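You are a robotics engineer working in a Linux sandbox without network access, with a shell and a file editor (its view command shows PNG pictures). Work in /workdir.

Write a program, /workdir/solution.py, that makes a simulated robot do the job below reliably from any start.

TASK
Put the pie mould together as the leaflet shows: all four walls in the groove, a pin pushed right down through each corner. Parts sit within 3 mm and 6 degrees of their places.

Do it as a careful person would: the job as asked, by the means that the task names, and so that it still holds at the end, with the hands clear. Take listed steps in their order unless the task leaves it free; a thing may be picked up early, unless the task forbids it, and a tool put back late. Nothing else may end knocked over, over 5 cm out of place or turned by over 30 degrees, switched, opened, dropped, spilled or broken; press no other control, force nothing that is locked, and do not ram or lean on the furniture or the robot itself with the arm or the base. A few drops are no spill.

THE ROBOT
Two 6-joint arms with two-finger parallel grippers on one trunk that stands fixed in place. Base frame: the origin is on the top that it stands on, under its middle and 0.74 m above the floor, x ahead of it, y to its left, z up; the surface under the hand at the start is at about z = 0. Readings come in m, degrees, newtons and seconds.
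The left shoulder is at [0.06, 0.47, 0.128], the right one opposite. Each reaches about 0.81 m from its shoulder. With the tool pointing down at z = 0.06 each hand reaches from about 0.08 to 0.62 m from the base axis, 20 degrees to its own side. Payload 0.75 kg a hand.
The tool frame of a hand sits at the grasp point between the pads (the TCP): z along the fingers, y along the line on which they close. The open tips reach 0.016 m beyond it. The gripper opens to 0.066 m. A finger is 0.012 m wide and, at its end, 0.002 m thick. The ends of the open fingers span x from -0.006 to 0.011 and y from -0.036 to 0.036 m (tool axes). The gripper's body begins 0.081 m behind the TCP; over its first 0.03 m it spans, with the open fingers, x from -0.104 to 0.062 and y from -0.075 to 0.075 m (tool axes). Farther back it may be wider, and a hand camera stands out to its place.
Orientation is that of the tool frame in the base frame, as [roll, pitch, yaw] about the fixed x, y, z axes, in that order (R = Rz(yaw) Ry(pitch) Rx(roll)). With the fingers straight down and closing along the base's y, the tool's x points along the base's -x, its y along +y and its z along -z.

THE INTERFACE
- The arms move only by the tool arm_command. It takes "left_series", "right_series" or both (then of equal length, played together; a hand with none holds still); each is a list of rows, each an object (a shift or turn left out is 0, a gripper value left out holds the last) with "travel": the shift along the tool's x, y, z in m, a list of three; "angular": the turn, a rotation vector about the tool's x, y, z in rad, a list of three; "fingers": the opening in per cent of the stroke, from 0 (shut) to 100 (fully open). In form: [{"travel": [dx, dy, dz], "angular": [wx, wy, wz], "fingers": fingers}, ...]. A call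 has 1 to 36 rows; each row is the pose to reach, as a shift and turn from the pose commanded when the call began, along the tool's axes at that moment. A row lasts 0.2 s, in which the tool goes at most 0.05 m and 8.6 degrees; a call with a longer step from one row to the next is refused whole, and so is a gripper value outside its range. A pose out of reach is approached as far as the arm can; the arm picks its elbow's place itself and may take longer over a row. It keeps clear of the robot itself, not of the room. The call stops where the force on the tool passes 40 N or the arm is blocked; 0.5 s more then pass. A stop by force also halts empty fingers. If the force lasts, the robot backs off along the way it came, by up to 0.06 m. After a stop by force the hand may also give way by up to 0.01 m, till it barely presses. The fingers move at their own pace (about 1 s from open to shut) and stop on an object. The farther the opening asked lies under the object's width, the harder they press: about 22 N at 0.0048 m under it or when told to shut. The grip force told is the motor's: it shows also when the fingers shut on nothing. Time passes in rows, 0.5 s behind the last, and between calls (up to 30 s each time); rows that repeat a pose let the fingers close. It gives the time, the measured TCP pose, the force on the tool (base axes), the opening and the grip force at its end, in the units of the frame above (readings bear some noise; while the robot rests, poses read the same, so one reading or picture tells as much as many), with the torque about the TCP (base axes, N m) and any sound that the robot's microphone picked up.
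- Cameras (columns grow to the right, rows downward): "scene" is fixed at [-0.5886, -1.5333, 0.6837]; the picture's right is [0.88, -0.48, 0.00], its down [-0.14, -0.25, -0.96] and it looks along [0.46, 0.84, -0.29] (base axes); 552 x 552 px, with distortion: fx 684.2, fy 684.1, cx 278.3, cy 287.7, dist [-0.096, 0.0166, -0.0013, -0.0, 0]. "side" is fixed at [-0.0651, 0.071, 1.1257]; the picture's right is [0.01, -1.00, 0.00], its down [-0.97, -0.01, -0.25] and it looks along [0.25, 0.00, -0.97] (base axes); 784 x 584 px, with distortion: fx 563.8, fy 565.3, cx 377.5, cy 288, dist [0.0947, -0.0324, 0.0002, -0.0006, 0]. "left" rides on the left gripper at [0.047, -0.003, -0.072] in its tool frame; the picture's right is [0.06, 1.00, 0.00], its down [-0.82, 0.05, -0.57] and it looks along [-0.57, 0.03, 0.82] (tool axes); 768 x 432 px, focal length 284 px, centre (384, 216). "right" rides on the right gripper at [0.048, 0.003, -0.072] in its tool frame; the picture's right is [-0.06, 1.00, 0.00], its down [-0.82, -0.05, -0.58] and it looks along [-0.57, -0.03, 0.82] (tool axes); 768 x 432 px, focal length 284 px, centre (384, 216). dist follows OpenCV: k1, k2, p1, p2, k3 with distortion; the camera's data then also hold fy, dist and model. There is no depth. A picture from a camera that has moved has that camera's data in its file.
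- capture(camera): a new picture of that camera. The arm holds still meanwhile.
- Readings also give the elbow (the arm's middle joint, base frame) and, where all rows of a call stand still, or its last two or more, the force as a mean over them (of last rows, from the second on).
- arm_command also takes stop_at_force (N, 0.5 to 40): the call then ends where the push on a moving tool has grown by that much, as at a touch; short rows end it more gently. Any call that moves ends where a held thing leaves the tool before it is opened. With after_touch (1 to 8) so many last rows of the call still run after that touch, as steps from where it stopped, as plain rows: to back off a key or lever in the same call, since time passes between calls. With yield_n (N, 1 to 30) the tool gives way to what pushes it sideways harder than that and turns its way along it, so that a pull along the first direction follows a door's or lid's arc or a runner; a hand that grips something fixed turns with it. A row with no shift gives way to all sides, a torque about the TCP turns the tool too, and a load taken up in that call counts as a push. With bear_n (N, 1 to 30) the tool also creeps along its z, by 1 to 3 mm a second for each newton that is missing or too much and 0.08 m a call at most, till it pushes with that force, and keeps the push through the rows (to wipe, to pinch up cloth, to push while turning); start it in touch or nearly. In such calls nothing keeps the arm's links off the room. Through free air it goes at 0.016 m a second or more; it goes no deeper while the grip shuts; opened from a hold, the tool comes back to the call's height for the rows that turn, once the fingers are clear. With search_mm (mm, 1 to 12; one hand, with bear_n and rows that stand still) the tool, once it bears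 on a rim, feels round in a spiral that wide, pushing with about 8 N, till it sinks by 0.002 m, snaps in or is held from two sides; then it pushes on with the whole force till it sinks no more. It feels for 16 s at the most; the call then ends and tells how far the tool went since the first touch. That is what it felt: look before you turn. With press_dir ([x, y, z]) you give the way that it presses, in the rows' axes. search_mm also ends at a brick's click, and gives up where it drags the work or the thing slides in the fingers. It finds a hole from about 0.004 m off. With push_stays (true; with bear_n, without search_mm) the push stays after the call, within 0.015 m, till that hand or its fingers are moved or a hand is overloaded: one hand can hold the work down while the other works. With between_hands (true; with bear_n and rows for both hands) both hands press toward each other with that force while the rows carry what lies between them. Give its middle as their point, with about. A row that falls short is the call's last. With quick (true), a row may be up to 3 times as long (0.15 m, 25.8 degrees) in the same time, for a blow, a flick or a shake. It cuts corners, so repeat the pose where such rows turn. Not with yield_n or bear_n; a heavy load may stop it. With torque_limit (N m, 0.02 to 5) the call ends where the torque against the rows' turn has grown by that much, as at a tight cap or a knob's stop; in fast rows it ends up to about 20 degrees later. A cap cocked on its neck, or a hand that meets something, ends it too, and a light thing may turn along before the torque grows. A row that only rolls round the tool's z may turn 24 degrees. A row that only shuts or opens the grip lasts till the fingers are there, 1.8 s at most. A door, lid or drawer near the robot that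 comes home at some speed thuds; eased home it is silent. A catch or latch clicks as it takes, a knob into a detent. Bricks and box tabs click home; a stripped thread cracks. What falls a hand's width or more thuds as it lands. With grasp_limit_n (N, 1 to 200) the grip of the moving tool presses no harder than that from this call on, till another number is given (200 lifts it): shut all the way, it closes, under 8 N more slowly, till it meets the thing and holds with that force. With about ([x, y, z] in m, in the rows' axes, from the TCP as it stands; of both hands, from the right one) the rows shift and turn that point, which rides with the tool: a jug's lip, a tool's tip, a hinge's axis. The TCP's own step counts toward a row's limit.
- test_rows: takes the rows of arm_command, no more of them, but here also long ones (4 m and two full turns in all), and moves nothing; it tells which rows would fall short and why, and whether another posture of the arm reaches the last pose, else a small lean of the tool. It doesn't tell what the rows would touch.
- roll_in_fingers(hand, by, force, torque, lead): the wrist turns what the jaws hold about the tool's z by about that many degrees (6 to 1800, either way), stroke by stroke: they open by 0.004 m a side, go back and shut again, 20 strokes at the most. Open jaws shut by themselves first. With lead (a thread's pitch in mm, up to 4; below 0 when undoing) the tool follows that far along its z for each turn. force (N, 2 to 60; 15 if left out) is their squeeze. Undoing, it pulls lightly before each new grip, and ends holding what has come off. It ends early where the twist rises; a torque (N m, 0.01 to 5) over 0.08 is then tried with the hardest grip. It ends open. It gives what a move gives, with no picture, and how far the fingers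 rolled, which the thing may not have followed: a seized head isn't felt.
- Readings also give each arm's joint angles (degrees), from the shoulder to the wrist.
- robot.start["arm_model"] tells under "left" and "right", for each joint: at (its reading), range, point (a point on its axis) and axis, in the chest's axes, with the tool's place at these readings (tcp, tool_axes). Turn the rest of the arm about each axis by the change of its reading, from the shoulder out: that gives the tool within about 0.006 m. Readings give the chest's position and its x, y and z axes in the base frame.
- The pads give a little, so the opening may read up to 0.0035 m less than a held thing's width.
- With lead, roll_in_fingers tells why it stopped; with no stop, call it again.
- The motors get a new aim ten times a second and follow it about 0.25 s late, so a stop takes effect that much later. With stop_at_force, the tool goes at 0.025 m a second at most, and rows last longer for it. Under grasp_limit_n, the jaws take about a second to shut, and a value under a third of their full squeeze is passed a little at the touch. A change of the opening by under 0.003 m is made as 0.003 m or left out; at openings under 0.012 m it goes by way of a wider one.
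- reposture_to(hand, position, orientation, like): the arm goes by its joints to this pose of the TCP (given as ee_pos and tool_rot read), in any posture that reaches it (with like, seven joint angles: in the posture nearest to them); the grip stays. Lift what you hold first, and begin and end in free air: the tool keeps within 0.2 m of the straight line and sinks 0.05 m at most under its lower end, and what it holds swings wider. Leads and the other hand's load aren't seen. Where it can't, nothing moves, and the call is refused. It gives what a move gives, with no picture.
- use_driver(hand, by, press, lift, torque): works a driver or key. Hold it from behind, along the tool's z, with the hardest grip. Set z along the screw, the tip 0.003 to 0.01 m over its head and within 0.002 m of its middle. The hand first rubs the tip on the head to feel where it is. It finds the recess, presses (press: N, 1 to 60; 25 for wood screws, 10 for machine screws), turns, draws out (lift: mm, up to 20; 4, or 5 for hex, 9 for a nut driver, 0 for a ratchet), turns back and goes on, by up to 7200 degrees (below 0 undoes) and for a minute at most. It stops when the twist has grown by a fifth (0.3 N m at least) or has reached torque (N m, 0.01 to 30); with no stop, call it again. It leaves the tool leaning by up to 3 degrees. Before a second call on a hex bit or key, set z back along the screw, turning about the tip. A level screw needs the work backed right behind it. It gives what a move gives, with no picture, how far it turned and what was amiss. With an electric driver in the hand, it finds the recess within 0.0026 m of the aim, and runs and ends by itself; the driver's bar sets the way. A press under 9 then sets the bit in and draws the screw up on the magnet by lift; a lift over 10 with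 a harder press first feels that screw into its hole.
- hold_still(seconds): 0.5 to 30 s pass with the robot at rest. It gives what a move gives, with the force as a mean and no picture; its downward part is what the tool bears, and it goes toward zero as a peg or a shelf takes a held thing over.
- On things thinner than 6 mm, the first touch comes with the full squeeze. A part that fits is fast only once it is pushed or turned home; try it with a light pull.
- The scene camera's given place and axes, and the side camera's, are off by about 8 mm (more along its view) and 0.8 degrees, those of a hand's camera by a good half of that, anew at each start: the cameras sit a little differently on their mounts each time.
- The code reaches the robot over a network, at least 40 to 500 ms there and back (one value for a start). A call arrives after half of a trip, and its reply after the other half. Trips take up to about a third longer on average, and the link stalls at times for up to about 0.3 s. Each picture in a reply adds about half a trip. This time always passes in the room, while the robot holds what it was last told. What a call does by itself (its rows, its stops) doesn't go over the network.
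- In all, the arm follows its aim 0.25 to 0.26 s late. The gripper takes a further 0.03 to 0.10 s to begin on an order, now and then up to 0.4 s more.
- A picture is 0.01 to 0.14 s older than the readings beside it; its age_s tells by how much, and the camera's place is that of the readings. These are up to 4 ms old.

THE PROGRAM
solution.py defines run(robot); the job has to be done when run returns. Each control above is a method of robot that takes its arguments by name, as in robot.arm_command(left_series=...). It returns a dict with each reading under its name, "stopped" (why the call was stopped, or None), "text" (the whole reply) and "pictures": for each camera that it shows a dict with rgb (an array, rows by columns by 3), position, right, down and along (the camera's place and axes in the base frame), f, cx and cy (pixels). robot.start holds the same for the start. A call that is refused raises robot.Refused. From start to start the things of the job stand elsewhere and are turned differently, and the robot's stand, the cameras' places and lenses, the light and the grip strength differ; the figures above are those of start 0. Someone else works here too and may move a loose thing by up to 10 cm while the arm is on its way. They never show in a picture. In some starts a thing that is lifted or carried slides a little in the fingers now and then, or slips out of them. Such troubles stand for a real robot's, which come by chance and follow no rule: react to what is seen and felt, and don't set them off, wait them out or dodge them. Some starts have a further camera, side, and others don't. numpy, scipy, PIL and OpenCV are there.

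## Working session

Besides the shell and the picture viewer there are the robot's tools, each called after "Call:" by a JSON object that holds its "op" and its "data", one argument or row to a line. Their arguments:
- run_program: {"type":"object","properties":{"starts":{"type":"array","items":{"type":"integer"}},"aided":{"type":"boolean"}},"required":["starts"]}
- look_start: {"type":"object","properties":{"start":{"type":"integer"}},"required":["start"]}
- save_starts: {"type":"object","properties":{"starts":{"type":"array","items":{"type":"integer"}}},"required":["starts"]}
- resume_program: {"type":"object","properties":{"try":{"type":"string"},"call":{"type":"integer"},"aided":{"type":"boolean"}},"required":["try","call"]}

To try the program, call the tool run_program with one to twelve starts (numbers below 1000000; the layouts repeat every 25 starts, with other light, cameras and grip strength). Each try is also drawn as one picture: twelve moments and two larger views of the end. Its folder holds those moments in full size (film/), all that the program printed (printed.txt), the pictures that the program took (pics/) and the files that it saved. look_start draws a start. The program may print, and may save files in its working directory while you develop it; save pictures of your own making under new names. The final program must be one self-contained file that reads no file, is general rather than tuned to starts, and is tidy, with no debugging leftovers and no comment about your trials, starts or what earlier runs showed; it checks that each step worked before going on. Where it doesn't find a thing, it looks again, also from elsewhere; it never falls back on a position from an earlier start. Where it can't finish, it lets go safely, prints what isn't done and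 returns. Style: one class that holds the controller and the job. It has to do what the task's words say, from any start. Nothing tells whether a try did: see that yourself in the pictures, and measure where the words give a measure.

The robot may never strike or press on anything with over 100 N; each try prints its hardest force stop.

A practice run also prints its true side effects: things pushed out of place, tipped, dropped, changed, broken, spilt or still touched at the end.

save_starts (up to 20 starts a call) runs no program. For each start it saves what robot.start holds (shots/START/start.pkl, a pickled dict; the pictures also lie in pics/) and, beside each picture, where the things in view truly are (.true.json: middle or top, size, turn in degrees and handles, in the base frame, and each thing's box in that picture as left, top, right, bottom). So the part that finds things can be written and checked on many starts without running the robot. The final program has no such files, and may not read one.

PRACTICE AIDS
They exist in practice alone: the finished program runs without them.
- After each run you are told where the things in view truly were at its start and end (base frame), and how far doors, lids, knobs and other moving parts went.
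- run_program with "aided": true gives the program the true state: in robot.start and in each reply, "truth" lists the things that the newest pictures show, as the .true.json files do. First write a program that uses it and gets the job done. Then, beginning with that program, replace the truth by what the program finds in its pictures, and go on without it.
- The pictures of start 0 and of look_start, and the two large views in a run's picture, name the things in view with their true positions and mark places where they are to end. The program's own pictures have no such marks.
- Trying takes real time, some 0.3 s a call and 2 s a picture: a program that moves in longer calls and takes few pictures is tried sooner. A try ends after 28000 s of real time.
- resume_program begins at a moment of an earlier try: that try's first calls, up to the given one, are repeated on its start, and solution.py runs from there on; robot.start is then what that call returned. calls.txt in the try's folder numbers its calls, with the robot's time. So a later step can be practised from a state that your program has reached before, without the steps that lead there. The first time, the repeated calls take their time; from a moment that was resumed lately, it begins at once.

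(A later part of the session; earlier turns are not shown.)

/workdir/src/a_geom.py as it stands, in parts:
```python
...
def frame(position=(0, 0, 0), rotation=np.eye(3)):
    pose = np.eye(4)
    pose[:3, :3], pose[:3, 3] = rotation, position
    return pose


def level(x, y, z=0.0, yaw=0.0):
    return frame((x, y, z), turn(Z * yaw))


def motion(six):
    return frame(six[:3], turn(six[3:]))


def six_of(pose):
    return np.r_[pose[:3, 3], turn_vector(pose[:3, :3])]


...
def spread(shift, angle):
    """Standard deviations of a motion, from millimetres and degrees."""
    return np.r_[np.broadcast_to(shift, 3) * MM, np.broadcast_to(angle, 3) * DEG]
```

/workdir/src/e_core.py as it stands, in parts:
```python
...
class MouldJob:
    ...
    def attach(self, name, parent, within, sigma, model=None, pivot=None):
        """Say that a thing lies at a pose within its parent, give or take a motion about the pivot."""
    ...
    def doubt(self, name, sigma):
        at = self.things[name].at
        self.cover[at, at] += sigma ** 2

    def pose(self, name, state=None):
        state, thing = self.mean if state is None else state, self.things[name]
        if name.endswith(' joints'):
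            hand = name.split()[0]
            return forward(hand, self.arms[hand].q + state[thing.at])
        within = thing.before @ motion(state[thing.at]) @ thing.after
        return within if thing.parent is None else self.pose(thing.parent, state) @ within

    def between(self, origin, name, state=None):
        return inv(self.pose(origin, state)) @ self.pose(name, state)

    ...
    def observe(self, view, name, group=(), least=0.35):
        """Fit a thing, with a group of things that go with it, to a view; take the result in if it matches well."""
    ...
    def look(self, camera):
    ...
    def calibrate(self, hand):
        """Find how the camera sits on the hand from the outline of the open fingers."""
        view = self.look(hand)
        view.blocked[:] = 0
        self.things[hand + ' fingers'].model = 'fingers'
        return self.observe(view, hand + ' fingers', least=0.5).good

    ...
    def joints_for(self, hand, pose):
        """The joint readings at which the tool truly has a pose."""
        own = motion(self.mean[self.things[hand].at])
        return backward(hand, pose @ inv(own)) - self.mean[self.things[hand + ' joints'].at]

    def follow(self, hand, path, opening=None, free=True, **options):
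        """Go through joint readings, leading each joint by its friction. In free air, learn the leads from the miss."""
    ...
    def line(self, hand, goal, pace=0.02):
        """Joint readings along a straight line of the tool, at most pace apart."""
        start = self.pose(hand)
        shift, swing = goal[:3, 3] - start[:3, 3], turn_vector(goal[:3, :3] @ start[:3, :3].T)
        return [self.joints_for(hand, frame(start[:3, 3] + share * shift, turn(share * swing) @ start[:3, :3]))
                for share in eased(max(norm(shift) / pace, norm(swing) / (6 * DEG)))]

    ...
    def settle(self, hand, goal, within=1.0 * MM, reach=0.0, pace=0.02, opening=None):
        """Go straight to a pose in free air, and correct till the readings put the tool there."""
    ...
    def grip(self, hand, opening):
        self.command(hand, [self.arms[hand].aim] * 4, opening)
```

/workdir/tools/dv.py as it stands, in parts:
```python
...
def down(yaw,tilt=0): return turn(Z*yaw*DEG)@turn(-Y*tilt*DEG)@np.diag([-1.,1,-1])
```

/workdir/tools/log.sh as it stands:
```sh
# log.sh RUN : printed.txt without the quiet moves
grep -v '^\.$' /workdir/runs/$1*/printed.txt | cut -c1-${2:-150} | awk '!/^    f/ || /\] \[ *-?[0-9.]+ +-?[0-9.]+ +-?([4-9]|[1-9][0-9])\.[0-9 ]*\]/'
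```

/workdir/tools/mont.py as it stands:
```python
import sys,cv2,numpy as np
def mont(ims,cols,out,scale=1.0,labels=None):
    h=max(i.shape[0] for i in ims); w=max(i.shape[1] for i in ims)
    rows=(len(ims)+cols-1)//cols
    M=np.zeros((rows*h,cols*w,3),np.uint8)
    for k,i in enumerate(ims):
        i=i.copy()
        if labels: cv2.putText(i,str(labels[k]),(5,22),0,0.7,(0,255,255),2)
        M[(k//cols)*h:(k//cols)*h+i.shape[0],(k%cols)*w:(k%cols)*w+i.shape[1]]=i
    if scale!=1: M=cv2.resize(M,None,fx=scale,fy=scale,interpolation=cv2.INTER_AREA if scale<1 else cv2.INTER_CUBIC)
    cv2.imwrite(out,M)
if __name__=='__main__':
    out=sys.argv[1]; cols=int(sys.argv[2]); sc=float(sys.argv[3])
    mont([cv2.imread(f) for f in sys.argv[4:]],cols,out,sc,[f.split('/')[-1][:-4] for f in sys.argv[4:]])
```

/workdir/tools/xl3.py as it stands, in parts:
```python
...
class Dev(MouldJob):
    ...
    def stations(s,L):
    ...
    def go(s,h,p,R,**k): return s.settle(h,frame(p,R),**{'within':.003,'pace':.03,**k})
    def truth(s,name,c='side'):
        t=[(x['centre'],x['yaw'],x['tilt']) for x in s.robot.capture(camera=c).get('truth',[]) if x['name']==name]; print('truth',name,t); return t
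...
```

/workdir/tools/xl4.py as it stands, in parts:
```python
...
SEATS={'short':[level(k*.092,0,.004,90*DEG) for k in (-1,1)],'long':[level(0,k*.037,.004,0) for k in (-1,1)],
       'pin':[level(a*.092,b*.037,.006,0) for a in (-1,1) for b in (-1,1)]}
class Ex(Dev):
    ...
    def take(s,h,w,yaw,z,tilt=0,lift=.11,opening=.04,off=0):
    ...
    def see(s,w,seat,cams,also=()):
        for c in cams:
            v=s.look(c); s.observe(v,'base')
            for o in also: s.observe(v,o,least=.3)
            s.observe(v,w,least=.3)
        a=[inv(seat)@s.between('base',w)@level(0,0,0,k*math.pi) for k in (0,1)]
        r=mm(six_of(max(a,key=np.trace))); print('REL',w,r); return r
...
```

```bash
cd /workdir; sh tools/log.sh 016 | grep -v 'narrow rack' | tail -n +10
```

```text
  o7 r base m 0.68 n 173 |x| 0.7 d [ 0.08 -0.29 -0.83 -0.5  -0.07 -0.22] sd [0.81 0.12 0.53 0.46 0.47 0.12] 0.3s
base [184.17 -49.16  -0.    -0.    -0.    54.83]
  o9 r short 1 m 0.67 n 91 |x| 0.4 d [-0.1   0.04  0.06  0.05  0.06  0.11] sd [0.22 0.26 0.24 0.21 0.18 0.17] 0.1s
  o10 r short 1 m 0.53 n 90 |x| 0.5 d [-0.06 -0.09  0.08 -0.07  0.04 -0.  ] sd [0.2  0.2  0.19 0.15 0.15 0.11] 0.1s
width 0.0022
held [ 0.67  0.11  0.29  0.12 -0.07 -0.01]
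  o11 r short 1 m 0.44 n 60 |x| 0.7 d [ 0.11  0.23  1.19  0.13  0.17 -0.17] sd [0.25 0.35 0.52 0.27 0.22 0.17] 0.2s
  o12 r base m 0.70 n 202 |x| 0.8 d [ 0.95 -2.1   0.2  -0.4   0.15  0.06] sd [0.13 0.11 0.35 0.29 0.24 0.08] 0.3s
  o12 r short 1 m 0.40 n 62 |x| 0.3 d [-0.03 -0.01 -0.09  0.02  0.01  0.01] sd [0.22 0.26 0.37 0.2  0.17 0.12] 0.1s
REL short 1 [ 1.31  0.27 50.99 -0.52 -0.24  0.41]
  o13 r base m 0.77 n 168 |x| 0.8 d [-0.09 -0.    0.3   0.22 -0.11 -0.06] sd [0.11 0.11 0.32 0.3  0.17 0.07] 0.3s
  o13 r short 1 m 0.38 n 62 |x| 0.3 d [-0.04 -0.   -0.05  0.02  0.03 -0.  ] sd [0.19 0.23 0.31 0.18 0.14 0.11] 0.1s
REL short 1 [ 0.46 -2.12 18.03 -0.54  0.09 -0.06]
    f r 10 err [ 0.1  1.2  3.   0.3 -0.2  0.3] dq [ 0.07 -0.17 -0.27 -0.07  0.14 -0.25] [0.6 1.9 6.4] 0.0022 
  o14 r base m 0.76 n 106 |x| 0.4 d [ 0.26 -0.09 -0.1   0.2  -0.02  0.08] sd [0.11 0.16 0.38 0.51 0.18 0.07] 0.3s
  o14 r short 1 m 0.37 n 57 |x| 0.4 d [-0.08 -0.06 -0.09  0.06  0.04  0.06] sd [0.34 0.38 0.42 0.3  0.25 0.19] 0.1s
REL short 1 [ 0.64 -0.79  0.01 -0.35  0.15  0.31]
  o15 r base m 0.79 n 114 |x| 0.6 d [-0.36  0.07 -0.35  0.35 -0.01 -0.03] sd [0.1  0.14 0.34 0.45 0.16 0.07] 0.3s
  o15 r short 1 m 0.39 n 56 |x| 0.4 d [-0.02  0.09 -0.15  0.05  0.01 -0.02] sd [0.26 0.3  0.3  0.23 0.19 0.14] 0.1s
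REL short 1 [ 0.62 -0.34 -0.04  3.74  0.28  0.18]
  o16 r base m 0.68 n 223 |x| 0.6 d [ 0.21 -0.42 -0.08 -0.17  0.1   0.06] sd [0.11 0.09 0.26 0.22 0.16 0.07] 0.3s
  o16 r short 1 m 0.30 n 89 |x| 1.5 d [-0.02  0.98 -0.14  0.74 -0.02 -0.57] sd [0.45 0.47 0.77 0.36 0.49 0.24] 0.1s
REL short 1 [ 0.67 -1.29 -0.23  3.    0.3  -0.37]
  o18 r short 0 m 0.61 n 87 |x| 0.5 d [-0.08  0.02  0.14 -0.    0.07  0.11] sd [0.25 0.27 0.29 0.22 0.21 0.17] 0.1s
  o19 r short 0 m 0.48 n 89 |x| 0.7 d [-0.05  0.01  0.21  0.01  0.04 -0.  ] sd [0.21 0.2  0.26 0.16 0.16 0.11] 0.1s
width 0.0022
held [-0.88 -0.16 -2.12  0.21  0.05 -0.12]
  o20 r short 0 m 0.39 n 65 |x| 0.6 d [ 0.28  0.35  1.03  0.25  0.05 -0.18] sd [0.26 0.35 0.49 0.27 0.22 0.17] 0.2s
  o21 r base m 0.68 n 259 |x| 1.4 d [ 2.22  3.19  1.75  0.32 -0.46 -0.  ] sd [0.12 0.05 0.29 0.27 0.25 0.05] 0.3s
  o21 r short 0 m 0.38 n 66 |x| 0.4 d [-0.04 -0.03 -0.13 -0.03  0.02  0.04] sd [0.22 0.25 0.36 0.2  0.17 0.12] 0.1s
REL short 0 [-4.18  3.42 47.42  0.96  0.57  0.12]
  o22 r base m 0.74 n 200 |x| 1.6 d [0.18 0.61 0.61 0.56 0.16 0.08] sd [0.11 0.06 0.23 0.21 0.2  0.07] 0.3s
  o22 r short 0 m 0.44 n 66 |x| 0.2 d [-0.02 -0.   -0.06  0.    0.    0.02] sd [0.18 0.21 0.3  0.16 0.14 0.1 ] 0.1s
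REL short 0 [-0.17 -0.22 16.96 -0.24  0.31 -0.38]
    f r 9 err [-0.6  0.6  3.8  0.2 -0.   0.1] dq [ 0.09 -0.42 -0.26  0.02  0.48 -0.01] [-0.2 -0.6 10.7] 0.0022 
  o23 r base m 0.69 n 134 |x| 0.6 d [ 0.27  0.52 -0.23  0.16  0.25  0.08] sd [0.11 0.07 0.27 0.3  0.22 0.08] 0.3s
  o23 r short 0 m 0.43 n 63 |x| 0.5 d [ 0.06 -0.12 -0.16 -0.06 -0.11 -0.16] sd [0.27 0.32 0.37 0.26 0.22 0.18] 0.1s
REL short 0 [ 0.5   0.16  0.6  -0.38  0.1  -0.13]
  o24 r base m 0.71 n 145 |x| 0.5 d [ 0.16  0.19  0.57  0.09 -0.09 -0.07] sd [0.1  0.07 0.26 0.28 0.2  0.07] 0.3s
  o24 r short 0 m 0.42 n 62 |x| 0.6 d [ 0.04 -0.1  -0.06 -0.1  -0.04 -0.04] sd [0.21 0.25 0.3  0.2  0.17 0.14] 0.1s
REL short 0 [ 0.55 -0.35  0.82 -4.11 -0.07  0.04]
  o25 r base m 0.66 n 235 |x| 0.5 d [ 0.01 -0.65  0.05 -0.17 -0.01 -0.  ] sd [0.12 0.08 0.27 0.22 0.18 0.07] 0.3s
  o25 r short 0 m 0.50 n 80 |x| 0.6 d [ 0.07 -0.08 -0.06  2.12  0.05 -0.11] sd [0.37 0.38 0.47 0.29 0.31 0.19] 0.1s
REL short 0 [ 0.48 -0.27  0.78 -6.22 -0.11 -0.06]
truth short mould wall [([0.238, 0.033, 0.044], -36.0, 6), ([0.126, -0.122, 0.044], -36.0, 6)]
  o26 l wide rack m 0.66 n 345 |x| 1.5 d [ 8.15  8.81  2.98  2.79 -0.49 -0.83] sd [0.15 0.15 0.27 0.11 0.11 0.06] 0.4s
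  o27 l wide rack m 0.65 n 352 |x| 0.4 d [0.07 0.36 0.14 0.15 0.01 0.12] sd [0.11 0.12 0.16 0.09 0.07 0.05] 0.4s
  o27 l long 1 m 0.67 n 139 |x| 0.3 d [ 0.04  0.04  0.06  0.03 -0.03  0.02] sd [0.3  0.5  0.26 0.36 0.17 0.07] 0.2s
  o28 l wide rack m 0.61 n 352 |x| 0.9 d [-0.5   0.42  0.33  0.01 -0.05 -0.04] sd [0.09 0.1  0.1  0.07 0.05 0.04] 0.3s
  o28 l long 1 m 0.62 n 146 |x| 0.4 d [-0.06  0.04  0.09  0.02  0.01  0.  ] sd [0.26 0.47 0.22 0.34 0.14 0.05] 0.2s
width 0.0025
held [ 0.32  1.12 -0.22 -0.24  0.12 -0.64]
  o29 l long 1 m 0.53 n 144 |x| 0.6 d [-0.82  0.27  0.54  0.21  0.37  0.09] sd [0.87 0.88 0.84 0.64 0.49 0.06] 0.2s
truth long mould wall [([0.128, 0.278, 0.15], -81.0, 0), ([0.19, 0.285, 0.052], -81.0, 0)]
  o30 l base m 0.57 n 202 |x| 1.6 d [-5.67  1.88 -0.83 -1.25  0.03  0.03] sd [0.15 0.23 0.85 0.59 0.47 0.16] 0.4s
  o30 l short 0 m 0.41 n 7 |x| 0.2 d [-0.04 -0.01 -0.21  0.04  0.08 -0.01] sd [0.55 0.47 0.89 0.51 0.58 0.26] 0.1s
  o30 l short 1 m 0.27 n 80 |x| 0.5 d [ 0.    0.13  0.25  0.23 -0.1  -0.09] sd [0.5  0.38 0.89 0.3  0.61 0.22] 0.1s
  o30 l long 1 m 0.64 n 135 |x| 0.6 d [ 0.05 -0.14 -0.2  -0.13  0.   -0.  ] sd [0.77 0.71 0.75 0.51 0.43 0.05] 0.2s
REL long 1 [ 6.01 -3.55 83.69  1.32 -0.15 -0.25]
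  o31 l base m 0.63 n 194 |x| 1.6 d [-0.41 -0.53 -1.53 -0.61 -0.17 -0.09] sd [0.11 0.15 0.48 0.46 0.31 0.12] 0.3s
  o31 l short 0 m 0.41 n 14 |x| 0.2 d [ 0.05 -0.02 -0.03 -0.02  0.09 -0.  ] sd [0.43 0.44 0.59 0.43 0.47 0.24] 0.1s
  o31 l short 1 m 0.34 n 80 |x| 0.6 d [-0.05  0.08 -0.1  -0.09  0.03  0.12] sd [0.46 0.38 0.77 0.28 0.57 0.2 ] 0.1s
  o31 l long 1 m 0.62 n 138 |x| 0.5 d [ 0.07 -0.06 -0.16 -0.04 -0.02  0.  ] sd [0.71 0.61 0.69 0.44 0.4  0.05] 0.2s
REL long 1 [ 0.16  0.91 57.24  0.46  0.24 -0.18]
  o32 l base m 0.65 n 172 |x| 1.0 d [ 0.31 -1.55  0.26 -0.41 -0.26 -0.02] sd [0.09 0.11 0.3  0.37 0.24 0.08] 0.3s
  o32 l short 0 m 0.33 n 16 |x| 0.2 d [ 0.07 -0.01 -0.02  0.    0.05  0.  ] sd [0.39 0.44 0.4  0.38 0.41 0.23] 0.1s
  o32 l short 1 m 0.25 n 74 |x| 0.6 d [-0.11  0.1   0.   -0.   -0.09 -0.05] sd [0.42 0.28 0.62 0.21 0.49 0.15] 0.1s
  o32 l long 1 m 0.56 n 143 |x| 0.7 d [ 0.13 -0.09  0.1   0.1  -0.06 -0.3 ] sd [0.69 0.74 0.68 0.53 0.39 0.07] 0.2s
REL long 1 [ 1.04 -0.39  0.26 -0.01  0.3   0.34]
  o33 l base m 0.62 n 233 |x| 1.5 d [-0.16  0.31 -1.1  -0.22  0.   -0.09] sd [0.11 0.1  0.34 0.31 0.23 0.09] 0.3s
  o33 l long 1 m 0.63 n 161 |x| 0.6 d [ 0.27 -0.06  0.4   1.55 -0.08 -0.01] sd [0.56 0.89 0.62 0.64 0.33 0.07] 0.2s
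REL long 1 [ 0.78 -0.33  0.58 -1.53  0.36  0.33]
  o34 l wide rack m 0.67 n 326 |x| 0.5 d [-0.09 -1.94 -0.14 -0.19  0.02 -0.01] sd [0.14 0.12 0.32 0.09 0.13 0.07] 0.3s
  o35 l wide rack m 0.64 n 316 |x| 0.3 d [-0.03  0.19 -0.06 -0.07  0.01  0.05] sd [0.14 0.1  0.22 0.07 0.1  0.06] 0.3s
  o35 l long 0 m 0.66 n 161 |x| 0.4 d [-0.07  0.02  0.11  0.02 -0.03 -0.02] sd [0.32 0.49 0.29 0.36 0.18 0.07] 0.2s
  o36 l wide rack m 0.57 n 302 |x| 0.4 d [ 0.36  0.32 -0.09  0.02 -0.1   0.08] sd [0.11 0.09 0.17 0.06 0.1  0.05] 0.3s
  o36 l long 0 m 0.57 n 161 |x| 1.0 d [-0.17  0.    0.16 -0.   -0.09 -0.03] sd [0.27 0.46 0.25 0.34 0.15 0.05] 0.2s
width 0.0023
held [-0.06  0.49 -0.13 -0.13  0.19  0.09]
  o37 l long 0 m 0.54 n 145 |x| 1.0 d [-1.28 -0.11  1.12 -0.    0.73  0.01] sd [0.77 0.97 0.72 0.7  0.4  0.06] 0.2s
truth long mould wall [([0.211, -0.065, 0.044], -126.0, 3), ([0.19, 0.286, 0.15], -81.0, 0)]
  o38 l base m 0.68 n 138 |x| 1.0 d [-0.28 -1.92 -1.21 -0.24 -0.06  0.14] sd [0.12 0.17 0.7  0.5  0.43 0.14] 0.3s
  o38 l short 0 m 0.64 n 15 |x| 0.3 d [ 0.07 -0.02 -0.23  0.04  0.08  0.01] sd [0.47 0.45 0.68 0.48 0.47 0.26] 0.1s
  o38 l short 1 m 0.25 n 76 |x| 1.0 d [ 0.11  0.15 -0.08 -0.12  0.36  0.05] sd [0.43 0.37 0.74 0.28 0.43 0.21] 0.1s
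  o38 l long 0 m 0.64 n 142 |x| 0.5 d [ 0.16  0.01 -0.14 -0.04 -0.09  0.02] sd [0.69 0.72 0.66 0.52 0.37 0.05] 0.2s
REL long 0 [-0.2   1.9  86.2   0.35  0.09 -0.16]
  o39 l base m 0.67 n 128 |x| 0.4 d [ 0.26 -0.38  0.05 -0.02  0.03  0.03] sd [0.11 0.16 0.51 0.48 0.36 0.13] 0.4s
  o39 l short 0 m 0.58 n 22 |x| 0.2 d [ 0.03 -0.01 -0.12  0.02  0.03  0.  ] sd [0.46 0.44 0.49 0.43 0.46 0.25] 0.1s
  o39 l short 1 m 0.26 n 75 |x| 0.9 d [ 0.08  0.14 -0.03 -0.07  0.28  0.05] sd [0.44 0.34 0.67 0.26 0.47 0.19] 0.1s
  o39 l long 0 m 0.63 n 144 |x| 0.2 d [ 0.13  0.01 -0.1   0.   -0.07  0.01] sd [0.66 0.6  0.63 0.43 0.35 0.05] 0.2s
REL long 0 [-0.06 -0.33 56.24 -0.11  0.01  0.15]
    f l 22 err [ 1.7  0.4  4.1 -0.2  0.   0.2] dq [ 0.24 -0.39 -0.19 -0.07  0.42  0.11] [-0.5 -1.8  9.1] 0.0025 
  o40 l base m 0.72 n 95 |x| 0.6 d [ 0.48 -1.17 -0.17  0.08  0.11  0.14] sd [0.08 0.17 0.41 0.56 0.34 0.12] 0.3s
  o40 l short 0 m 0.40 n 23 |x| 0.5 d [-0.09 -0.03 -0.24  0.06 -0.15 -0.  ] sd [0.41 0.43 0.4  0.39 0.52 0.25] 0.1s
  o40 l short 1 m 0.13 n 70 |x| 0.3 d [-0.11  0.06 -0.09  0.05  0.06  0.03] sd [0.41 0.34 0.68 0.25 0.53 0.2 ] 0.1s
  o40 l long 0 m 0.60 n 144 |x| 0.5 d [-0.02 -0.22 -0.1  -0.18 -0.   -0.13] sd [0.69 0.8  0.66 0.58 0.38 0.07] 0.2s
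REL long 0 [ 0.85 -0.06  1.27  0.14  0.09 -0.08]
  o41 l base m 0.71 n 158 |x| 0.5 d [-0.32  0.46  0.11  0.16  0.16 -0.02] sd [0.09 0.1  0.34 0.43 0.23 0.09] 0.4s
  o41 l long 0 m 0.62 n 152 |x| 0.4 d [ 0.13 -0.19 -0.22  0.28  0.1  -0.08] sd [0.59 0.86 0.64 0.62 0.35 0.08] 0.2s
REL long 0 [ 0.72  0.12  1.09 -0.12  0.01 -0.15]
truth short mould wall [([0.238, 0.033, 0.044], -36.0, 6), ([0.126, -0.122, 0.044], -36.0, 6)]
truth long mould wall [([0.211, -0.065, 0.044], -126.0, 3), ([0.153, -0.023, 0.044], -126.0, 0)]
```

```bash
cd /workdir
tail -4 runs/016_start0/calls.txt
cat > solution.py <<'E'
import sys; sys.path.insert(0,'/workdir/tools')
from xl4 import *
def run(robot):
    s=Ex(robot); h='right'
    for k in HANDS: s.grip(k,.066); s.calibrate(k)
    s.stations(0); s.attach('base',None,level(.183,-.045,0,54*DEG),STATION_ERROR*.1)
    W={'short 0':level(-.092,0,.004,90*DEG),'short 1':level(.092,0,.004,-90*DEG),'long 1':level(0,-.037,.004,180*DEG),'long 0':level(0,.037,.004,0)}
    # +y is outward; lean about -x tips the top outward
    for w,l in (('short 0',6),('short 1',6),('long 1',3),('long 0',0)): s.attach(w,'base',W[w]@motion(-np.r_[0,0,0,l*DEG,0,0]),spread((.5,.3,.3),(1,.2,.2)))
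    def rel(w): print('REL',w,mm(six_of(inv(W[w])@s.between('base',w))))
    s.go(h,[.2,-.15,.19],down(90)); v=s.look(h); s.observe(v,'base')
    for w in W:
        off=.05 if 'long' in w else 0
        def G(z,y): return [s.pose('base')@W[w]@frame((off*(2*k-1),y,z),down(180*k)) for k in (0,1)]
        k=min((0,1),key=lambda k:abs(s.joints_for(h,G(.08,0)[k])[5]))
        s.settle(h,G(.125,0)[k],.003,opening=.045); v=s.look(h); s.observe(v,'base'); s.observe(v,w,least=.3); rel(w)
        s.settle(h,G(.085,-.006)[k],.001); v=s.look(h); s.observe(v,'base'); s.observe(v,w,least=.3); rel(w)
        y=(inv(s.pose('base')@W[w])@s.pose(h))[1,3]; print('y',y)
        s.grip(h,2*(-y+.0015-.001)); print('width',s.arms[h].width)
        s.doubt('base',NUDGE*.5); s.attach(w,'base',W[w],spread((.5,.3,.3),(1.5,.2,.2)))
        v=s.look(h); s.observe(v,'base'); s.observe(v,w,least=.3); rel(w)
        s.grip(h,.045)
        s.settle(h,G(.125,-.006)[k],.003); s.doubt(w,spread(.2,(1,.1,.1))); v=s.look(h); s.observe(v,'base'); s.observe(v,w,least=.3); rel(w)
        s.truth(w[:-2]+' mould wall',h)
    s.go(h,[.2,-.15,.19],down(90)); s.truth('short mould wall'); s.truth('long mould wall')
    corners=sorted(SEATS['pin'],key=lambda t:-norm((s.pose('base')@t)[:2,3]-SHOULDERS[h][:2]))
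    for i,seat in zip((0,1,2,3),corners):
        w=f'pin {i}'
        s.go(h,[.1,-.2,.2],down(90))
        s.take(h,w,85,.099,off=.0045,lift=.11,opening=.025); s.truth('corner pin',h)
        s.go(h,[.15,-.15,.215],down(54))
        up=lambda z: frame(Z*z)
        def T(z): return s.T(h,w,seat,up(z))
        s.settle(h,T(.095),.002,.09); s.see(w,seat,[h],W)
        s.settle(h,T(.084),.001,.09); s.see(w,seat,[h],W)
        s.settle(h,T(.083),.0007,.09)
        for z in (.06,.03,.012,-.002):
            s.follow(h,s.line(h,T(z),.003),free=False); s.see(w,seat,[h])
        s.attach(w,'base',s.between('base',w),spread((1,1,1),(1,1,2)))
        s.grip(h,.025)
        s.follow(h,s.line(h,frame(Z*.04)@s.pose(h),.01)); s.see(w,seat,[h]); s.truth('corner pin',h)
        s.follow(h,s.line(h,frame(Z*.04)@s.pose(h),.02))
    s.go(h,[.2,-.25,.2],down(90)); s.truth('corner pin'); s.truth('short mould wall'); s.truth('long mould wall')
    print('.'*3000)
E
```

```text
186 275.0 s arm_command
187 276.2 s arm_command
188 276.3 s capture
189 276.4 s capture
```

Call:
{"op": "resume_program", "data": {
  "try": "016_start0",
  "call": 187,
  "aided": true
}}

```text
start 0: the program ran to its end; ended at 585 s after 241 calls; force stops 0; side effects: none; picture: runs/017_start0/film.png
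truly, at the start (base frame, m): mould base middle [0.159, 0.019, 0.007], turned 88.0 degrees; short mould wall middle [0.26, -0.29, 0.052], turned -61.0 degrees; long mould wall middle [0.132, 0.275, 0.052], turned -81.0 degrees; short mould wall middle [0.312, -0.261, 0.052], turned -61.0 degrees; long mould wall middle [0.191, 0.285, 0.052], turned -81.0 degrees; corner pin middle [0.042, -0.1, 0.058], turned -95.0 degrees; corner pin middle [0.035, -0.145, 0.058], turned -95.0 degrees; corner pin middle [0.031, -0.19, 0.058], turned -95.0 degrees; corner pin middle [0.027, -0.237, 0.058], turned -95.0 degrees; narrow rack middle [0.286, -0.276, 0.015], turned -61.0 degrees; wide rack middle [0.161, 0.28, 0.015], turned -81.0 degrees; leaflet middle [0.491, -0.119, 0.133], turned -94.0 degrees
truly, at the end (base frame, m): mould base middle [0.185, -0.041, 0.007], turned 54.0 degrees; short mould wall middle [0.243, 0.038, 0.044], turned -36.0 degrees; long mould wall middle [0.22, -0.066, 0.044], turned -126.0 degrees; short mould wall middle [0.128, -0.118, 0.044], turned -36.0 degrees; long mould wall middle [0.133, 0.005, 0.015], turned -98.0 degrees; corner pin middle [0.197, 0.064, 0.014], turned 20.0 degrees; corner pin middle [0.274, 0.018, 0.055], turned -124.0 degrees; corner pin middle [0.014, -0.07, 0.004], turned 109.0 degrees; corner pin middle [0.127, -0.136, 0.006], turned 47.0 degrees; wide rack middle [0.16, 0.28, 0.015], turned -81.0 degrees; narrow rack middle [0.284, -0.277, 0.015], turned -61.0 degrees; pin block middle [0.035, -0.17, 0.018], turned -95.0 degrees; leaflet middle [0.491, -0.119, 0.133], turned -94.0 degrees
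................................................................................................................................................................................................................................................................................................................................................................................................................................................................................................................................................................................................................................................................................................................................................................................................................................................................................................................................................................................................................................................................................................................................................................................................................................................................................................................................................................................................................................................................................................................................................................................................................................................................................................................................................................................................................................................................................................................................................................................................................................................................................................................................................................................................................................................................................................................................................................................................................................................................................................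...................................................................................................
```

```bash
cd /workdir; sh tools/log.sh 017 110 | grep -v ' base m' | head -150
```

```text
  o1 l left fingers m 0.77 n 118 |x| 1.7 d [-8.92  1.19  7.02  0.35 -0.32  0.17] sd [0.09 0.09 0.17 0.22 0.24 
  o2 r right fingers m 0.75 n 118 |x| 1.5 d [ 7.17  0.29 -8.12 -0.42 -0.1  -0.11] sd [0.06 0.08 0.11 0.18 0.18
  o4 r short 0 m 0.67 n 65 |x| 0.7 d [ 0.08 -0.1   0.15  0.24  0.27 -0.06] sd [0.38 0.32 0.49 0.24 0.32 0.16] 
REL short 0 [ 0.04 -0.03  0.01 -5.8   0.03 -0.07]
  o5 r short 0 m 0.55 n 55 |x| 0.4 d [ 0.05 -0.01 -0.19 -0.05  0.04 -0.04] sd [0.36 0.24 0.35 0.19 0.26 0.15] 
REL short 0 [ 0.13 -0.05 -0.02 -5.83  0.07 -0.1 ]
y -0.006075380901574251
width 0.0133
  o6 r short 0 m 0.42 n 55 |x| 0.6 d [ 0.74 -0.08  0.04  0.05  0.04 -0.36] sd [0.46 0.69 0.35 0.51 0.31 0.21] 
REL short 0 [ 0.04 -0.01  0.01  0.04  0.02 -0.02]
  o7 r short 0 m 0.64 n 58 |x| 3.1 d [-0.13  0.22  0.13 -3.19 -0.06 -0.02] sd [0.42 0.36 0.54 0.27 0.29 0.17] 
REL short 0 [ 0.11  0.27  0.09 -3.71  0.02 -0.08]
truth short mould wall [([0.241, 0.037, 0.044], -36.0, 6), ([0.128, -0.118, 0.044], -36.0, 6)]
  o8 r short 1 m 0.60 n 59 |x| 1.4 d [ 0.31  0.01 -0.17  0.05  0.56  0.15] sd [0.49 0.32 0.6  0.25 0.37 0.18] 
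REL short 1 [ 0.38  0.01 -0.   -5.89  0.08  0.09]
  o9 r short 1 m 0.49 n 53 |x| 0.7 d [ 0.   -0.07 -0.07  0.05 -0.19  0.07] sd [0.5  0.3  0.83 0.28 0.44 0.18] 
REL short 1 [ 0.49 -0.03 -0.02 -5.79  0.09  0.14]
y -0.00683021935526279
width 0.0146
  o10 r short 1 m 0.37 n 62 |x| 1.6 d [ 0.14 -0.08 -0.19  2.29  0.11  0.01] sd [0.42 0.33 0.35 0.25 0.28 0.19]
REL short 1 [ 0.14 -0.06 -0.05  2.32  0.02  0.01]
  o11 r short 1 m 0.55 n 68 |x| 0.4 d [ 0.    0.07 -0.15 -0.06  0.06  0.01] sd [0.42 0.35 0.46 0.26 0.29 0.17]
REL short 1 [ 0.14 -0.   -0.08  2.31  0.02  0.03]
truth short mould wall [([0.238, 0.033, 0.044], -36.0, 3), ([0.128, -0.118, 0.044], -36.0, 6)]
  o12 r long 1 m 0.57 n 156 |x| 2.9 d [ 0.35 -0.22 -0.01  2.97  0.04 -0.01] sd [0.35 0.33 0.4  0.24 0.22 0.06]
REL long 1 [ 0.32 -0.19 -0.08 -0.4   0.   -0.  ]
  o13 r long 1 m 0.73 n 151 |x| 1.5 d [ 0.27  0.01 -0.32 -0.08 -0.08  0.1 ] sd [0.3  0.32 0.33 0.23 0.18 0.05]
REL long 1 [ 0.66 -0.18 -0.2  -0.57 -0.05  0.07]
y -0.005832781068526305
width 0.0124
  o14 r long 1 m 0.57 n 148 |x| 1.2 d [ 0.58 -0.02 -0.2   0.31  0.03  0.06] sd [0.29 0.33 0.3  0.24 0.17 0.05]
REL long 1 [ 0.52 -0.02 -0.11  0.35  0.01  0.06]
  o15 r long 1 m 0.56 n 154 |x| 0.7 d [ 0.05  0.02  0.03 -0.7   0.   -0.04] sd [0.32 0.39 0.38 0.28 0.21 0.06]
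REL long 1 [ 0.55 -0.01 -0.08 -0.25  0.02  0.03]
truth long mould wall [([0.214, -0.063, 0.044], -126.0, 0), ([0.154, -0.02, 0.044], -126.0, 0)]
  o16 r long 0 m 0.67 n 153 |x| 1.2 d [-0.13 -0.04  0.09  0.12 -0.11 -0.25] sd [0.32 0.33 0.37 0.24 0.21 0.06]
REL long 0 [-0.14 -0.02  0.03  0.09 -0.06 -0.2 ]
  o17 r long 0 m 0.58 n 149 |x| 0.5 d [ 0.11 -0.03  0.    0.06  0.03 -0.05] sd [0.31 0.32 0.32 0.23 0.18 0.05]
REL long 0 [-0.13 -0.05  0.03  0.2  -0.06 -0.23]
y -0.006097505265823339
width 0.0133
  o18 r long 0 m 0.59 n 146 |x| 0.6 d [ 0.11 -0.04  0.04  0.67 -0.    0.06] sd [0.29 0.33 0.3  0.24 0.17 0.05]
REL long 0 [ 0.07 -0.04  0.03  0.64 -0.01  0.05]
  o19 r long 0 m 0.72 n 154 |x| 0.3 d [ 0.01 -0.04  0.09  0.04 -0.04 -0.03] sd [0.32 0.38 0.37 0.28 0.21 0.05]
REL long 0 [ 0.03 -0.07  0.06  0.64 -0.04  0.03]
truth long mould wall [([0.214, -0.063, 0.044], -126.0, 0), ([0.155, -0.02, 0.044], -126.0, 0)]
truth short mould wall [([0.238, 0.033, 0.044], -36.0, 3), ([0.128, -0.118, 0.044], -36.0, 6)]
truth long mould wall [([0.214, -0.063, 0.044], -126.0, 0), ([0.155, -0.02, 0.044], -126.0, 0)]
  o20 r pin block m 0.47 n 137 |x| 1.2 d [ 1.56  1.24  1.99  0.02 -0.12 -0.28] sd [0.41 0.31 0.94 0.2  0.5  0.
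  o21 r pin block m 0.42 n 136 |x| 0.6 d [ 0.02 -0.06  0.42  0.1  -0.    0.12] sd [0.33 0.23 0.65 0.14 0.41 0.
  o21 r pin 0 m 0.34 n 47 |x| 1.1 d [-0.22  0.3  -0.01 -1.75 -0.95 -1.51] sd [1.   0.48 0.53 0.33 0.79 1.41] 0
  o22 r pin block m 0.44 n 128 |x| 0.5 d [ 0.1  -0.35 -0.28 -0.18  0.05  0.04] sd [0.29 0.18 0.46 0.13 0.27 0.
  o22 r pin 0 m 0.33 n 59 |x| 0.7 d [-0.05 -0.18 -0.03 -0.12  0.14 -0.9 ] sd [0.97 0.3  0.41 0.21 0.73 0.84] 0
width 0.0031
held [ 0.35 -0.43 -0.24 -0.06 -0.01  0.25]
  o23 r pin 0 m 0.33 n 29 |x| 0.4 d [-1.49 -0.19 -0.28 -0.12  0.68 -0.02] sd [3.19 0.42 1.74 0.32 1.83 0.96] 0
truth corner pin [([0.038, -0.099, 0.166], -97.0, 2), ([0.035, -0.145, 0.058], -95.0, 2), ([0.031, -0.19, 0.05
  o24 r short 0 m 0.00 n 0 |x| 0.0 d [ 0.  0. -0.  0.  0.  0.] sd [1.08 0.5  1.54 0.53 0.48 0.41] 0.0s
  o24 r short 1 m 0.57 n 62 |x| 0.7 d [-0.06  0.01 -0.06  0.2  -0.2  -0.04] sd [0.39 0.45 0.84 0.32 0.35 0.29]
  o24 r long 1 m 0.62 n 58 |x| 0.7 d [ 0.16  0.08  0.03 -0.14  0.02  0.06] sd [0.45 0.48 0.92 0.38 0.3  0.24] 
  o24 r long 0 m 0.57 n 56 |x| 0.2 d [-0.06 -0.03 -0.03 -0.03 -0.03  0.03] sd [0.42 0.45 0.78 0.3  0.29 0.2 ] 
  o24 r pin 0 m 0.26 n 31 |x| 0.4 d [-0.79  0.04 -0.32  0.04  0.42 -0.03] sd [2.85 0.36 1.63 0.26 1.74 0.93] 0
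REL pin 0 [-4.44 -0.44 99.85  0.05  1.05 -0.16]
  o25 r short 0 m 0.00 n 0 |x| 0.0 d [ 0. -0.  0.  0. -0.  0.] sd [1.04 0.44 1.38 0.48 0.4  0.38] 0.0s
  o25 r short 1 m 0.52 n 62 |x| 1.2 d [-0.1   0.1  -0.03 -0.33 -0.07 -0.  ] sd [0.36 0.43 0.8  0.32 0.31 0.28]
  o25 r long 1 m 0.65 n 54 |x| 0.3 d [-0.   -0.04 -0.04  0.08  0.02 -0.03] sd [0.42 0.48 0.82 0.36 0.29 0.23] 
  o25 r long 0 m 0.56 n 54 |x| 0.5 d [ 0.01 -0.06 -0.1   0.11 -0.01  0.01] sd [0.4  0.45 0.71 0.3  0.29 0.2 ] 
  o25 r pin 0 m 0.24 n 32 |x| 0.5 d [-0.68 -0.02 -0.26  0.03  0.35 -0.01] sd [2.98 0.38 1.64 0.27 1.77 0.93] 0
REL pin 0 [ 1.1   0.67 95.49  0.45 -1.4  -0.14]
    f r 9 err [ 0.5 -1.2 15.7  1.4 -0.4 -0.2] dq [-0.08 -2.15  0.86 -0.02 -0.24  0.1 ] [-0.1  2.6 12.5] 0.0031
  o26 r pin 0 m 0.24 n 32 |x| 0.4 d [-0.68  0.03 -0.39  0.06  0.4  -0.02] sd [2.9  0.37 1.61 0.26 1.75 0.93] 0
REL pin 0 [ 0.32 -1.2  76.3   0.34 -1.49 -0.15]
  o27 r pin 0 m 0.16 n 15 |x| 0.5 d [-0.17  0.02 -0.04 -0.08  0.03 -0.01] sd [3.15 0.44 1.65 0.28 1.83 0.93] 0
REL pin 0 [-2.39 -1.   28.15 -0.02  0.   -0.19]
  o28 r pin 0 m 0.13 n 14 |x| 0.3 d [-0.2  -0.01 -0.1  -0.06  0.03  0.  ] sd [3.15 0.44 1.63 0.28 1.83 0.94] 0
REL pin 0 [-4.44 -2.3   5.19 -0.3   0.52 -0.12]
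    f r 5 err [-0.8 -0.8  5.3  0.7 -0.1 -0. ] dq [ 0.01 -1.35  1.42  0.09 -0.8   0.  ] [-0.4  1.4  8.7] 0.0031
  o29 r pin 0 m 0.12 n 11 |x| 0.5 d [-0.2  -0.   -0.04 -0.09  0.03  0.01] sd [3.16 0.44 1.67 0.29 1.83 0.93] 0
REL pin 0 [-0.74  0.03  3.09  0.26 -0.7   0.04]
  o30 r pin 0 m 0.08 n 36 |x| 0.8 d [-0.08  0.4   0.11 -0.73 -0.12 -0.33] sd [1.02 0.91 1.22 0.53 1.   1.79] 0
REL pin 0 [-0.74  0.03  3.09  0.26 -0.7   0.04]
truth corner pin [([0.197, 0.064, 0.014], 20.0, 79), ([0.035, -0.145, 0.058], -95.0, 2), ([0.031, -0.19, 0.058
  o31 r pin block m 0.62 n 153 |x| 3.0 d [ 0.04  0.78  2.07  1.6  -0.26 -0.1 ] sd [0.41 0.18 0.72 0.13 0.39 0.
  o32 r pin block m 0.62 n 153 |x| 1.4 d [ 0.05  1.97  0.16  0.42 -0.1   0.01] sd [0.33 0.13 0.47 0.1  0.28 0.
  o32 r pin 1 m 0.50 n 48 |x| 0.6 d [-0.21 -0.21 -0.   -0.11 -0.91 -0.77] sd [1.   0.45 0.49 0.29 0.77 0.99] 0
  o33 r pin block m 0.48 n 151 |x| 1.2 d [-0.17  1.24 -0.16  0.22 -0.02 -0.06] sd [0.31 0.11 0.32 0.09 0.22 0.
  o33 r pin 1 m 0.32 n 59 |x| 0.2 d [-0.1   0.02 -0.    0.02  0.08 -0.18] sd [0.98 0.29 0.38 0.19 0.72 0.69] 0
width 0.0031
held [ 0.51 -0.28  1.28  0.03  0.06 -0.27]
  o34 r pin 1 m 0.53 n 32 |x| 0.8 d [-2.77  0.54 -0.18  0.26  1.11 -0.09] sd [2.77 0.27 1.84 0.27 1.65 0.95] 0
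truth corner pin [([0.197, 0.064, 0.014], 20.0, 79), ([0.033, -0.144, 0.168], -97.0, 3), ([0.031, -0.189, 0.05
  o35 r short 0 m 0.00 n 0 |x| 0.0 d [ 0. -0.  0.  0. -0.  0.] sd [1.09 0.45 1.92 0.52 0.46 0.4 ] 0.0s
  o35 r short 1 m 0.19 n 61 |x| 0.4 d [ 0.1  -0.02 -0.03 -0.04  0.07 -0.07] sd [0.36 0.45 1.13 0.34 0.41 0.34]
  o35 r long 1 m 0.11 n 53 |x| 0.5 d [-0.02  0.1  -0.12 -0.19  0.03  0.05] sd [0.5  0.57 1.44 0.36 0.41 0.35] 
  o35 r long 0 m 0.09 n 42 |x| 0.3 d [ 0.   -0.07 -0.32  0.04 -0.08  0.04] sd [0.5  0.56 1.33 0.44 0.41 0.36] 
  o35 r pin 1 m 0.18 n 30 |x| 0.5 d [-0.83 -0.03 -0.04  0.01  0.3  -0.05] sd [2.6  0.29 1.76 0.23 1.62 0.91] 0
REL pin 1 [ 1.09  4.32 95.45  1.69 -0.27  0.11]
  o36 r short 0 m 0.00 n 0 |x| 0.0 d [ 0. -0.  0. -0.  0. -0.] sd [1.   0.45 1.87 0.54 0.47 0.36] 0.0s
  o36 r short 1 m 0.16 n 61 |x| 0.3 d [ 0.06  0.   -0.12  0.01  0.07 -0.05] sd [0.35 0.45 1.09 0.35 0.41 0.31]
  o36 r long 1 m 0.13 n 52 |x| 0.5 d [-0.    0.05  0.02 -0.19 -0.03  0.  ] sd [0.48 0.54 1.36 0.34 0.44 0.32] 
  o36 r long 0 m 0.09 n 42 |x| 0.5 d [ 0.05 -0.09 -0.4   0.13 -0.06  0.03] sd [0.48 0.53 1.26 0.45 0.41 0.32] 
  o36 r pin 1 m 0.17 n 32 |x| 0.5 d [-0.64 -0.04 -0.07  0.02  0.25 -0.05] sd [2.64 0.29 1.76 0.23 1.63 0.91] 0
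REL pin 1 [ 1.55  1.49 85.09  0.42 -0.28  0.17]
  o37 r pin 1 m 0.18 n 28 |x| 0.5 d [-0.83  0.02 -0.07  0.06  0.34 -0.05] sd [2.6  0.29 1.75 0.24 1.62 0.92] 0
REL pin 1 [ 3.41  2.46 62.16  0.5  -0.51  0.13]
  o38 r pin 1 m 0.10 n 25 |x| 0.4 d [ 0.55 -0.08 -0.22 -0.   -0.11  0.01] sd [2.71 0.3  1.66 0.23 1.64 0.93] 0
REL pin 1 [ 4.74  1.91 35.99  0.05 -1.04  0.39]
  o39 r pin 1 m 0.28 n 19 |x| 0.3 d [-0.44  0.09 -0.05  0.03  0.14 -0.05] sd [2.67 0.27 1.8  0.23 1.62 0.92] 0
REL pin 1 [ 3.    3.35 16.82  0.18 -0.74  0.37]
  o40 r pin 1 m 0.20 n 10 |x| 0.1 d [ 0.05  0.   -0.14  0.02  0.01 -0.02] sd [2.73 0.31 1.74 0.24 1.65 0.92] 0
REL pin 1 [ 4.4   1.65  2.52 -0.19 -1.12  0.68]
  o41 r pin 1 m 0.22 n 36 |x| 0.8 d [ 0.2   0.41 -0.02 -0.65  0.29 -0.52] sd [0.96 0.87 1.3  0.52 0.81 1.15] 0
REL pin 1 [ 4.4   1.65  2.52 -0.19 -1.12  0.68]
truth corner pin [([0.197, 0.064, 0.014], 21.0, 79), ([0.274, 0.018, 0.055], -124.0, 11), ([0.031, -0.189, 0.0
  o42 r pin block m 0.62 n 192 |x| 1.9 d [0.65 2.2  1.62 1.12 0.02 0.18] sd [0.41 0.15 0.56 0.14 0.3  0.11] 0.
  o43 r pin block m 0.58 n 176 |x| 1.1 d [-0.19  1.78  0.14  0.37  0.14 -0.1 ] sd [0.36 0.12 0.39 0.1  0.23 0.
  o43 r pin 2 m 0.45 n 48 |x| 0.6 d [-0.23 -0.2   0.02 -0.1  -0.91 -1.71] sd [1.   0.44 0.48 0.29 0.79 1.1 ] 0
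  o44 r pin block m 0.50 n 175 |x| 1.3 d [ 0.03  1.45 -0.21  0.3   0.11 -0.03] sd [0.3  0.1  0.26 0.09 0.17 0.
  o44 r pin 2 m 0.33 n 59 |x| 0.2 d [-0.09  0.05 -0.    0.04  0.14 -0.11] sd [0.98 0.31 0.36 0.21 0.71 0.74] 0
width 0.0031
held [ 0.67 -0.85  0.96  0.26  0.19 -0.26]
  o45 r pin 2 m 0.52 n 33 |x| 0.9 d [-3.11  0.68 -0.19  0.47  1.23  0.01] sd [2.5  0.26 1.64 0.24 1.65 0.95] 0
truth corner pin [([0.197, 0.064, 0.014], 21.0, 79), ([0.274, 0.018, 0.055], -124.0, 11), ([0.027, -0.19, 0.16
  o46 r short 0 m 0.11 n 70 |x| 0.3 d [-0.05  0.02 -0.16 -0.1  -0.04 -0.02] sd [0.44 0.36 0.99 0.38 0.42 0.26]
  o46 r short 1 m 0.11 n 29 |x| 0.3 d [-0.2  -0.01  0.   -0.01 -0.02  0.06] sd [0.59 0.39 1.05 0.41 0.43 0.25]
  o46 r long 1 m 0.08 n 53 |x| 0.2 d [ 0.01  0.01  0.03 -0.06  0.02  0.01] sd [0.38 0.53 1.05 0.44 0.31 0.24] 
  o46 r long 0 m 0.10 n 81 |x| 0.9 d [ 0.07 -0.2  -0.04  0.3  -0.02 -0.07] sd [0.38 0.5  1.   0.38 0.34 0.2 ] 
  o46 r pin 2 m 0.51 n 32 |x| 0.6 d [-0.93 -0.05 -0.47 -0.08  0.47 -0.08] sd [2.22 0.2  1.54 0.17 1.53 0.92] 0
REL pin 2 [ 0.68  0.12 95.76  0.41 -0.3   0.36]
  o47 r short 0 m 0.11 n 71 |x| 0.3 d [-0.03  0.05 -0.14 -0.05 -0.02 -0.03] sd [0.48 0.36 0.92 0.36 0.44 0.26]
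  o47 r short 1 m 0.18 n 32 |x| 0.3 d [-0.25 -0.01 -0.04 -0.02 -0.02  0.06] sd [0.55 0.39 0.85 0.41 0.45 0.24]
  o47 r long 1 m 0.08 n 50 |x| 0.1 d [ 0.02  0.03  0.   -0.03  0.02  0.  ] sd [0.38 0.6  0.96 0.46 0.31 0.24] 
  o47 r long 0 m 0.12 n 96 |x| 1.7 d [ 0.1  -0.45 -0.09  0.56 -0.05 -0.06] sd [0.38 0.55 0.89 0.39 0.31 0.19] 
  o47 r pin 2 m 0.50 n 29 |x| 0.4 d [-0.78 -0.   -0.27 -0.01  0.41 -0.1 ] sd [2.07 0.18 1.47 0.15 1.46 0.9 ] 0
REL pin 2 [ 0.72 -0.02 84.45 -0.15 -0.44 -0.32]
  o48 r pin 2 m 0.57 n 24 |x| 0.4 d [-0.64  0.02 -0.28 -0.01  0.33 -0.08] sd [1.96 0.17 1.4  0.14 1.41 0.87] 0
REL pin 2 [ 1.11  0.27 60.96  0.   -0.32  0.22]
    f r 13 err [ 1.6  8.6 18.5  2.8 -0.4  0.2] dq [-0.   -1.67 -1.53 -0.1   0.42 -0.2 ] [-1.  -1.4 21.9] 0.003
  o49 r pin 2 m 0.06 n 31 |x| 0.2 d [-0.04  0.01  0.08  0.02  0.04 -0.08] sd [1.94 0.19 1.4  0.14 1.4  0.85] 0
REL pin 2 [ 9.03  4.51 49.09  1.27 -2.33  0.22]
  o50 r pin 2 m 0.45 n 8 |x| 0.1 d [ 0.01 -0.    0.01 -0.01 -0.01  0.03] sd [1.95 0.18 1.37 0.14 1.4  0.82] 0.
REL pin 2 [ 1.25 -0.08 13.47  0.07 -0.2   0.13]
    f r 8 err [ 0.8  2.4  6.2  0.7 -0.1  0.2] dq [-0.05 -0.53 -0.57 -0.03  0.45 -0.17] [-1.  -0.1 11.8] 0.0031
  o51 r pin 2 m 0.31 n 9 |x| 0.3 d [ 0.03 -0.01  0.1   0.03 -0.01 -0.02] sd [1.94 0.19 1.38 0.13 1.4  0.82] 0.
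REL pin 2 [ 2.27  1.11  4.43  0.34 -0.4   0.15]
  o52 r pin 2 m 0.02 n 36 |x| 0.4 d [-0.05  0.21  0.08 -0.39 -0.09  0.16] sd [0.97 0.9  1.26 0.63 0.91 1.96] 0
REL pin 2 [ 2.27  1.11  4.43  0.34 -0.4   0.15]
truth corner pin [([0.197, 0.064, 0.014], 20.0, 79), ([0.274, 0.018, 0.055], -124.0, 12), ([0.098, -0.094, 0.0
  o53 r pin block m 0.68 n 202 |x| 1.8 d [0.03 2.14 2.16 0.88 0.25 0.07] sd [0.19 0.16 0.43 0.19 0.29 0.1 ] 0.
  o54 r pin block m 0.66 n 191 |x| 0.8 d [ 0.21  1.24 -0.1   0.21 -0.05 -0.01] sd [0.16 0.13 0.31 0.13 0.2  0.
```

```bash
cd /workdir/tools; python mont.py /tmp/m.png 2 0.62 ../runs/017_start0/o0{05,06,07,10,22,25}.jpg
```

```text
(no output)
```

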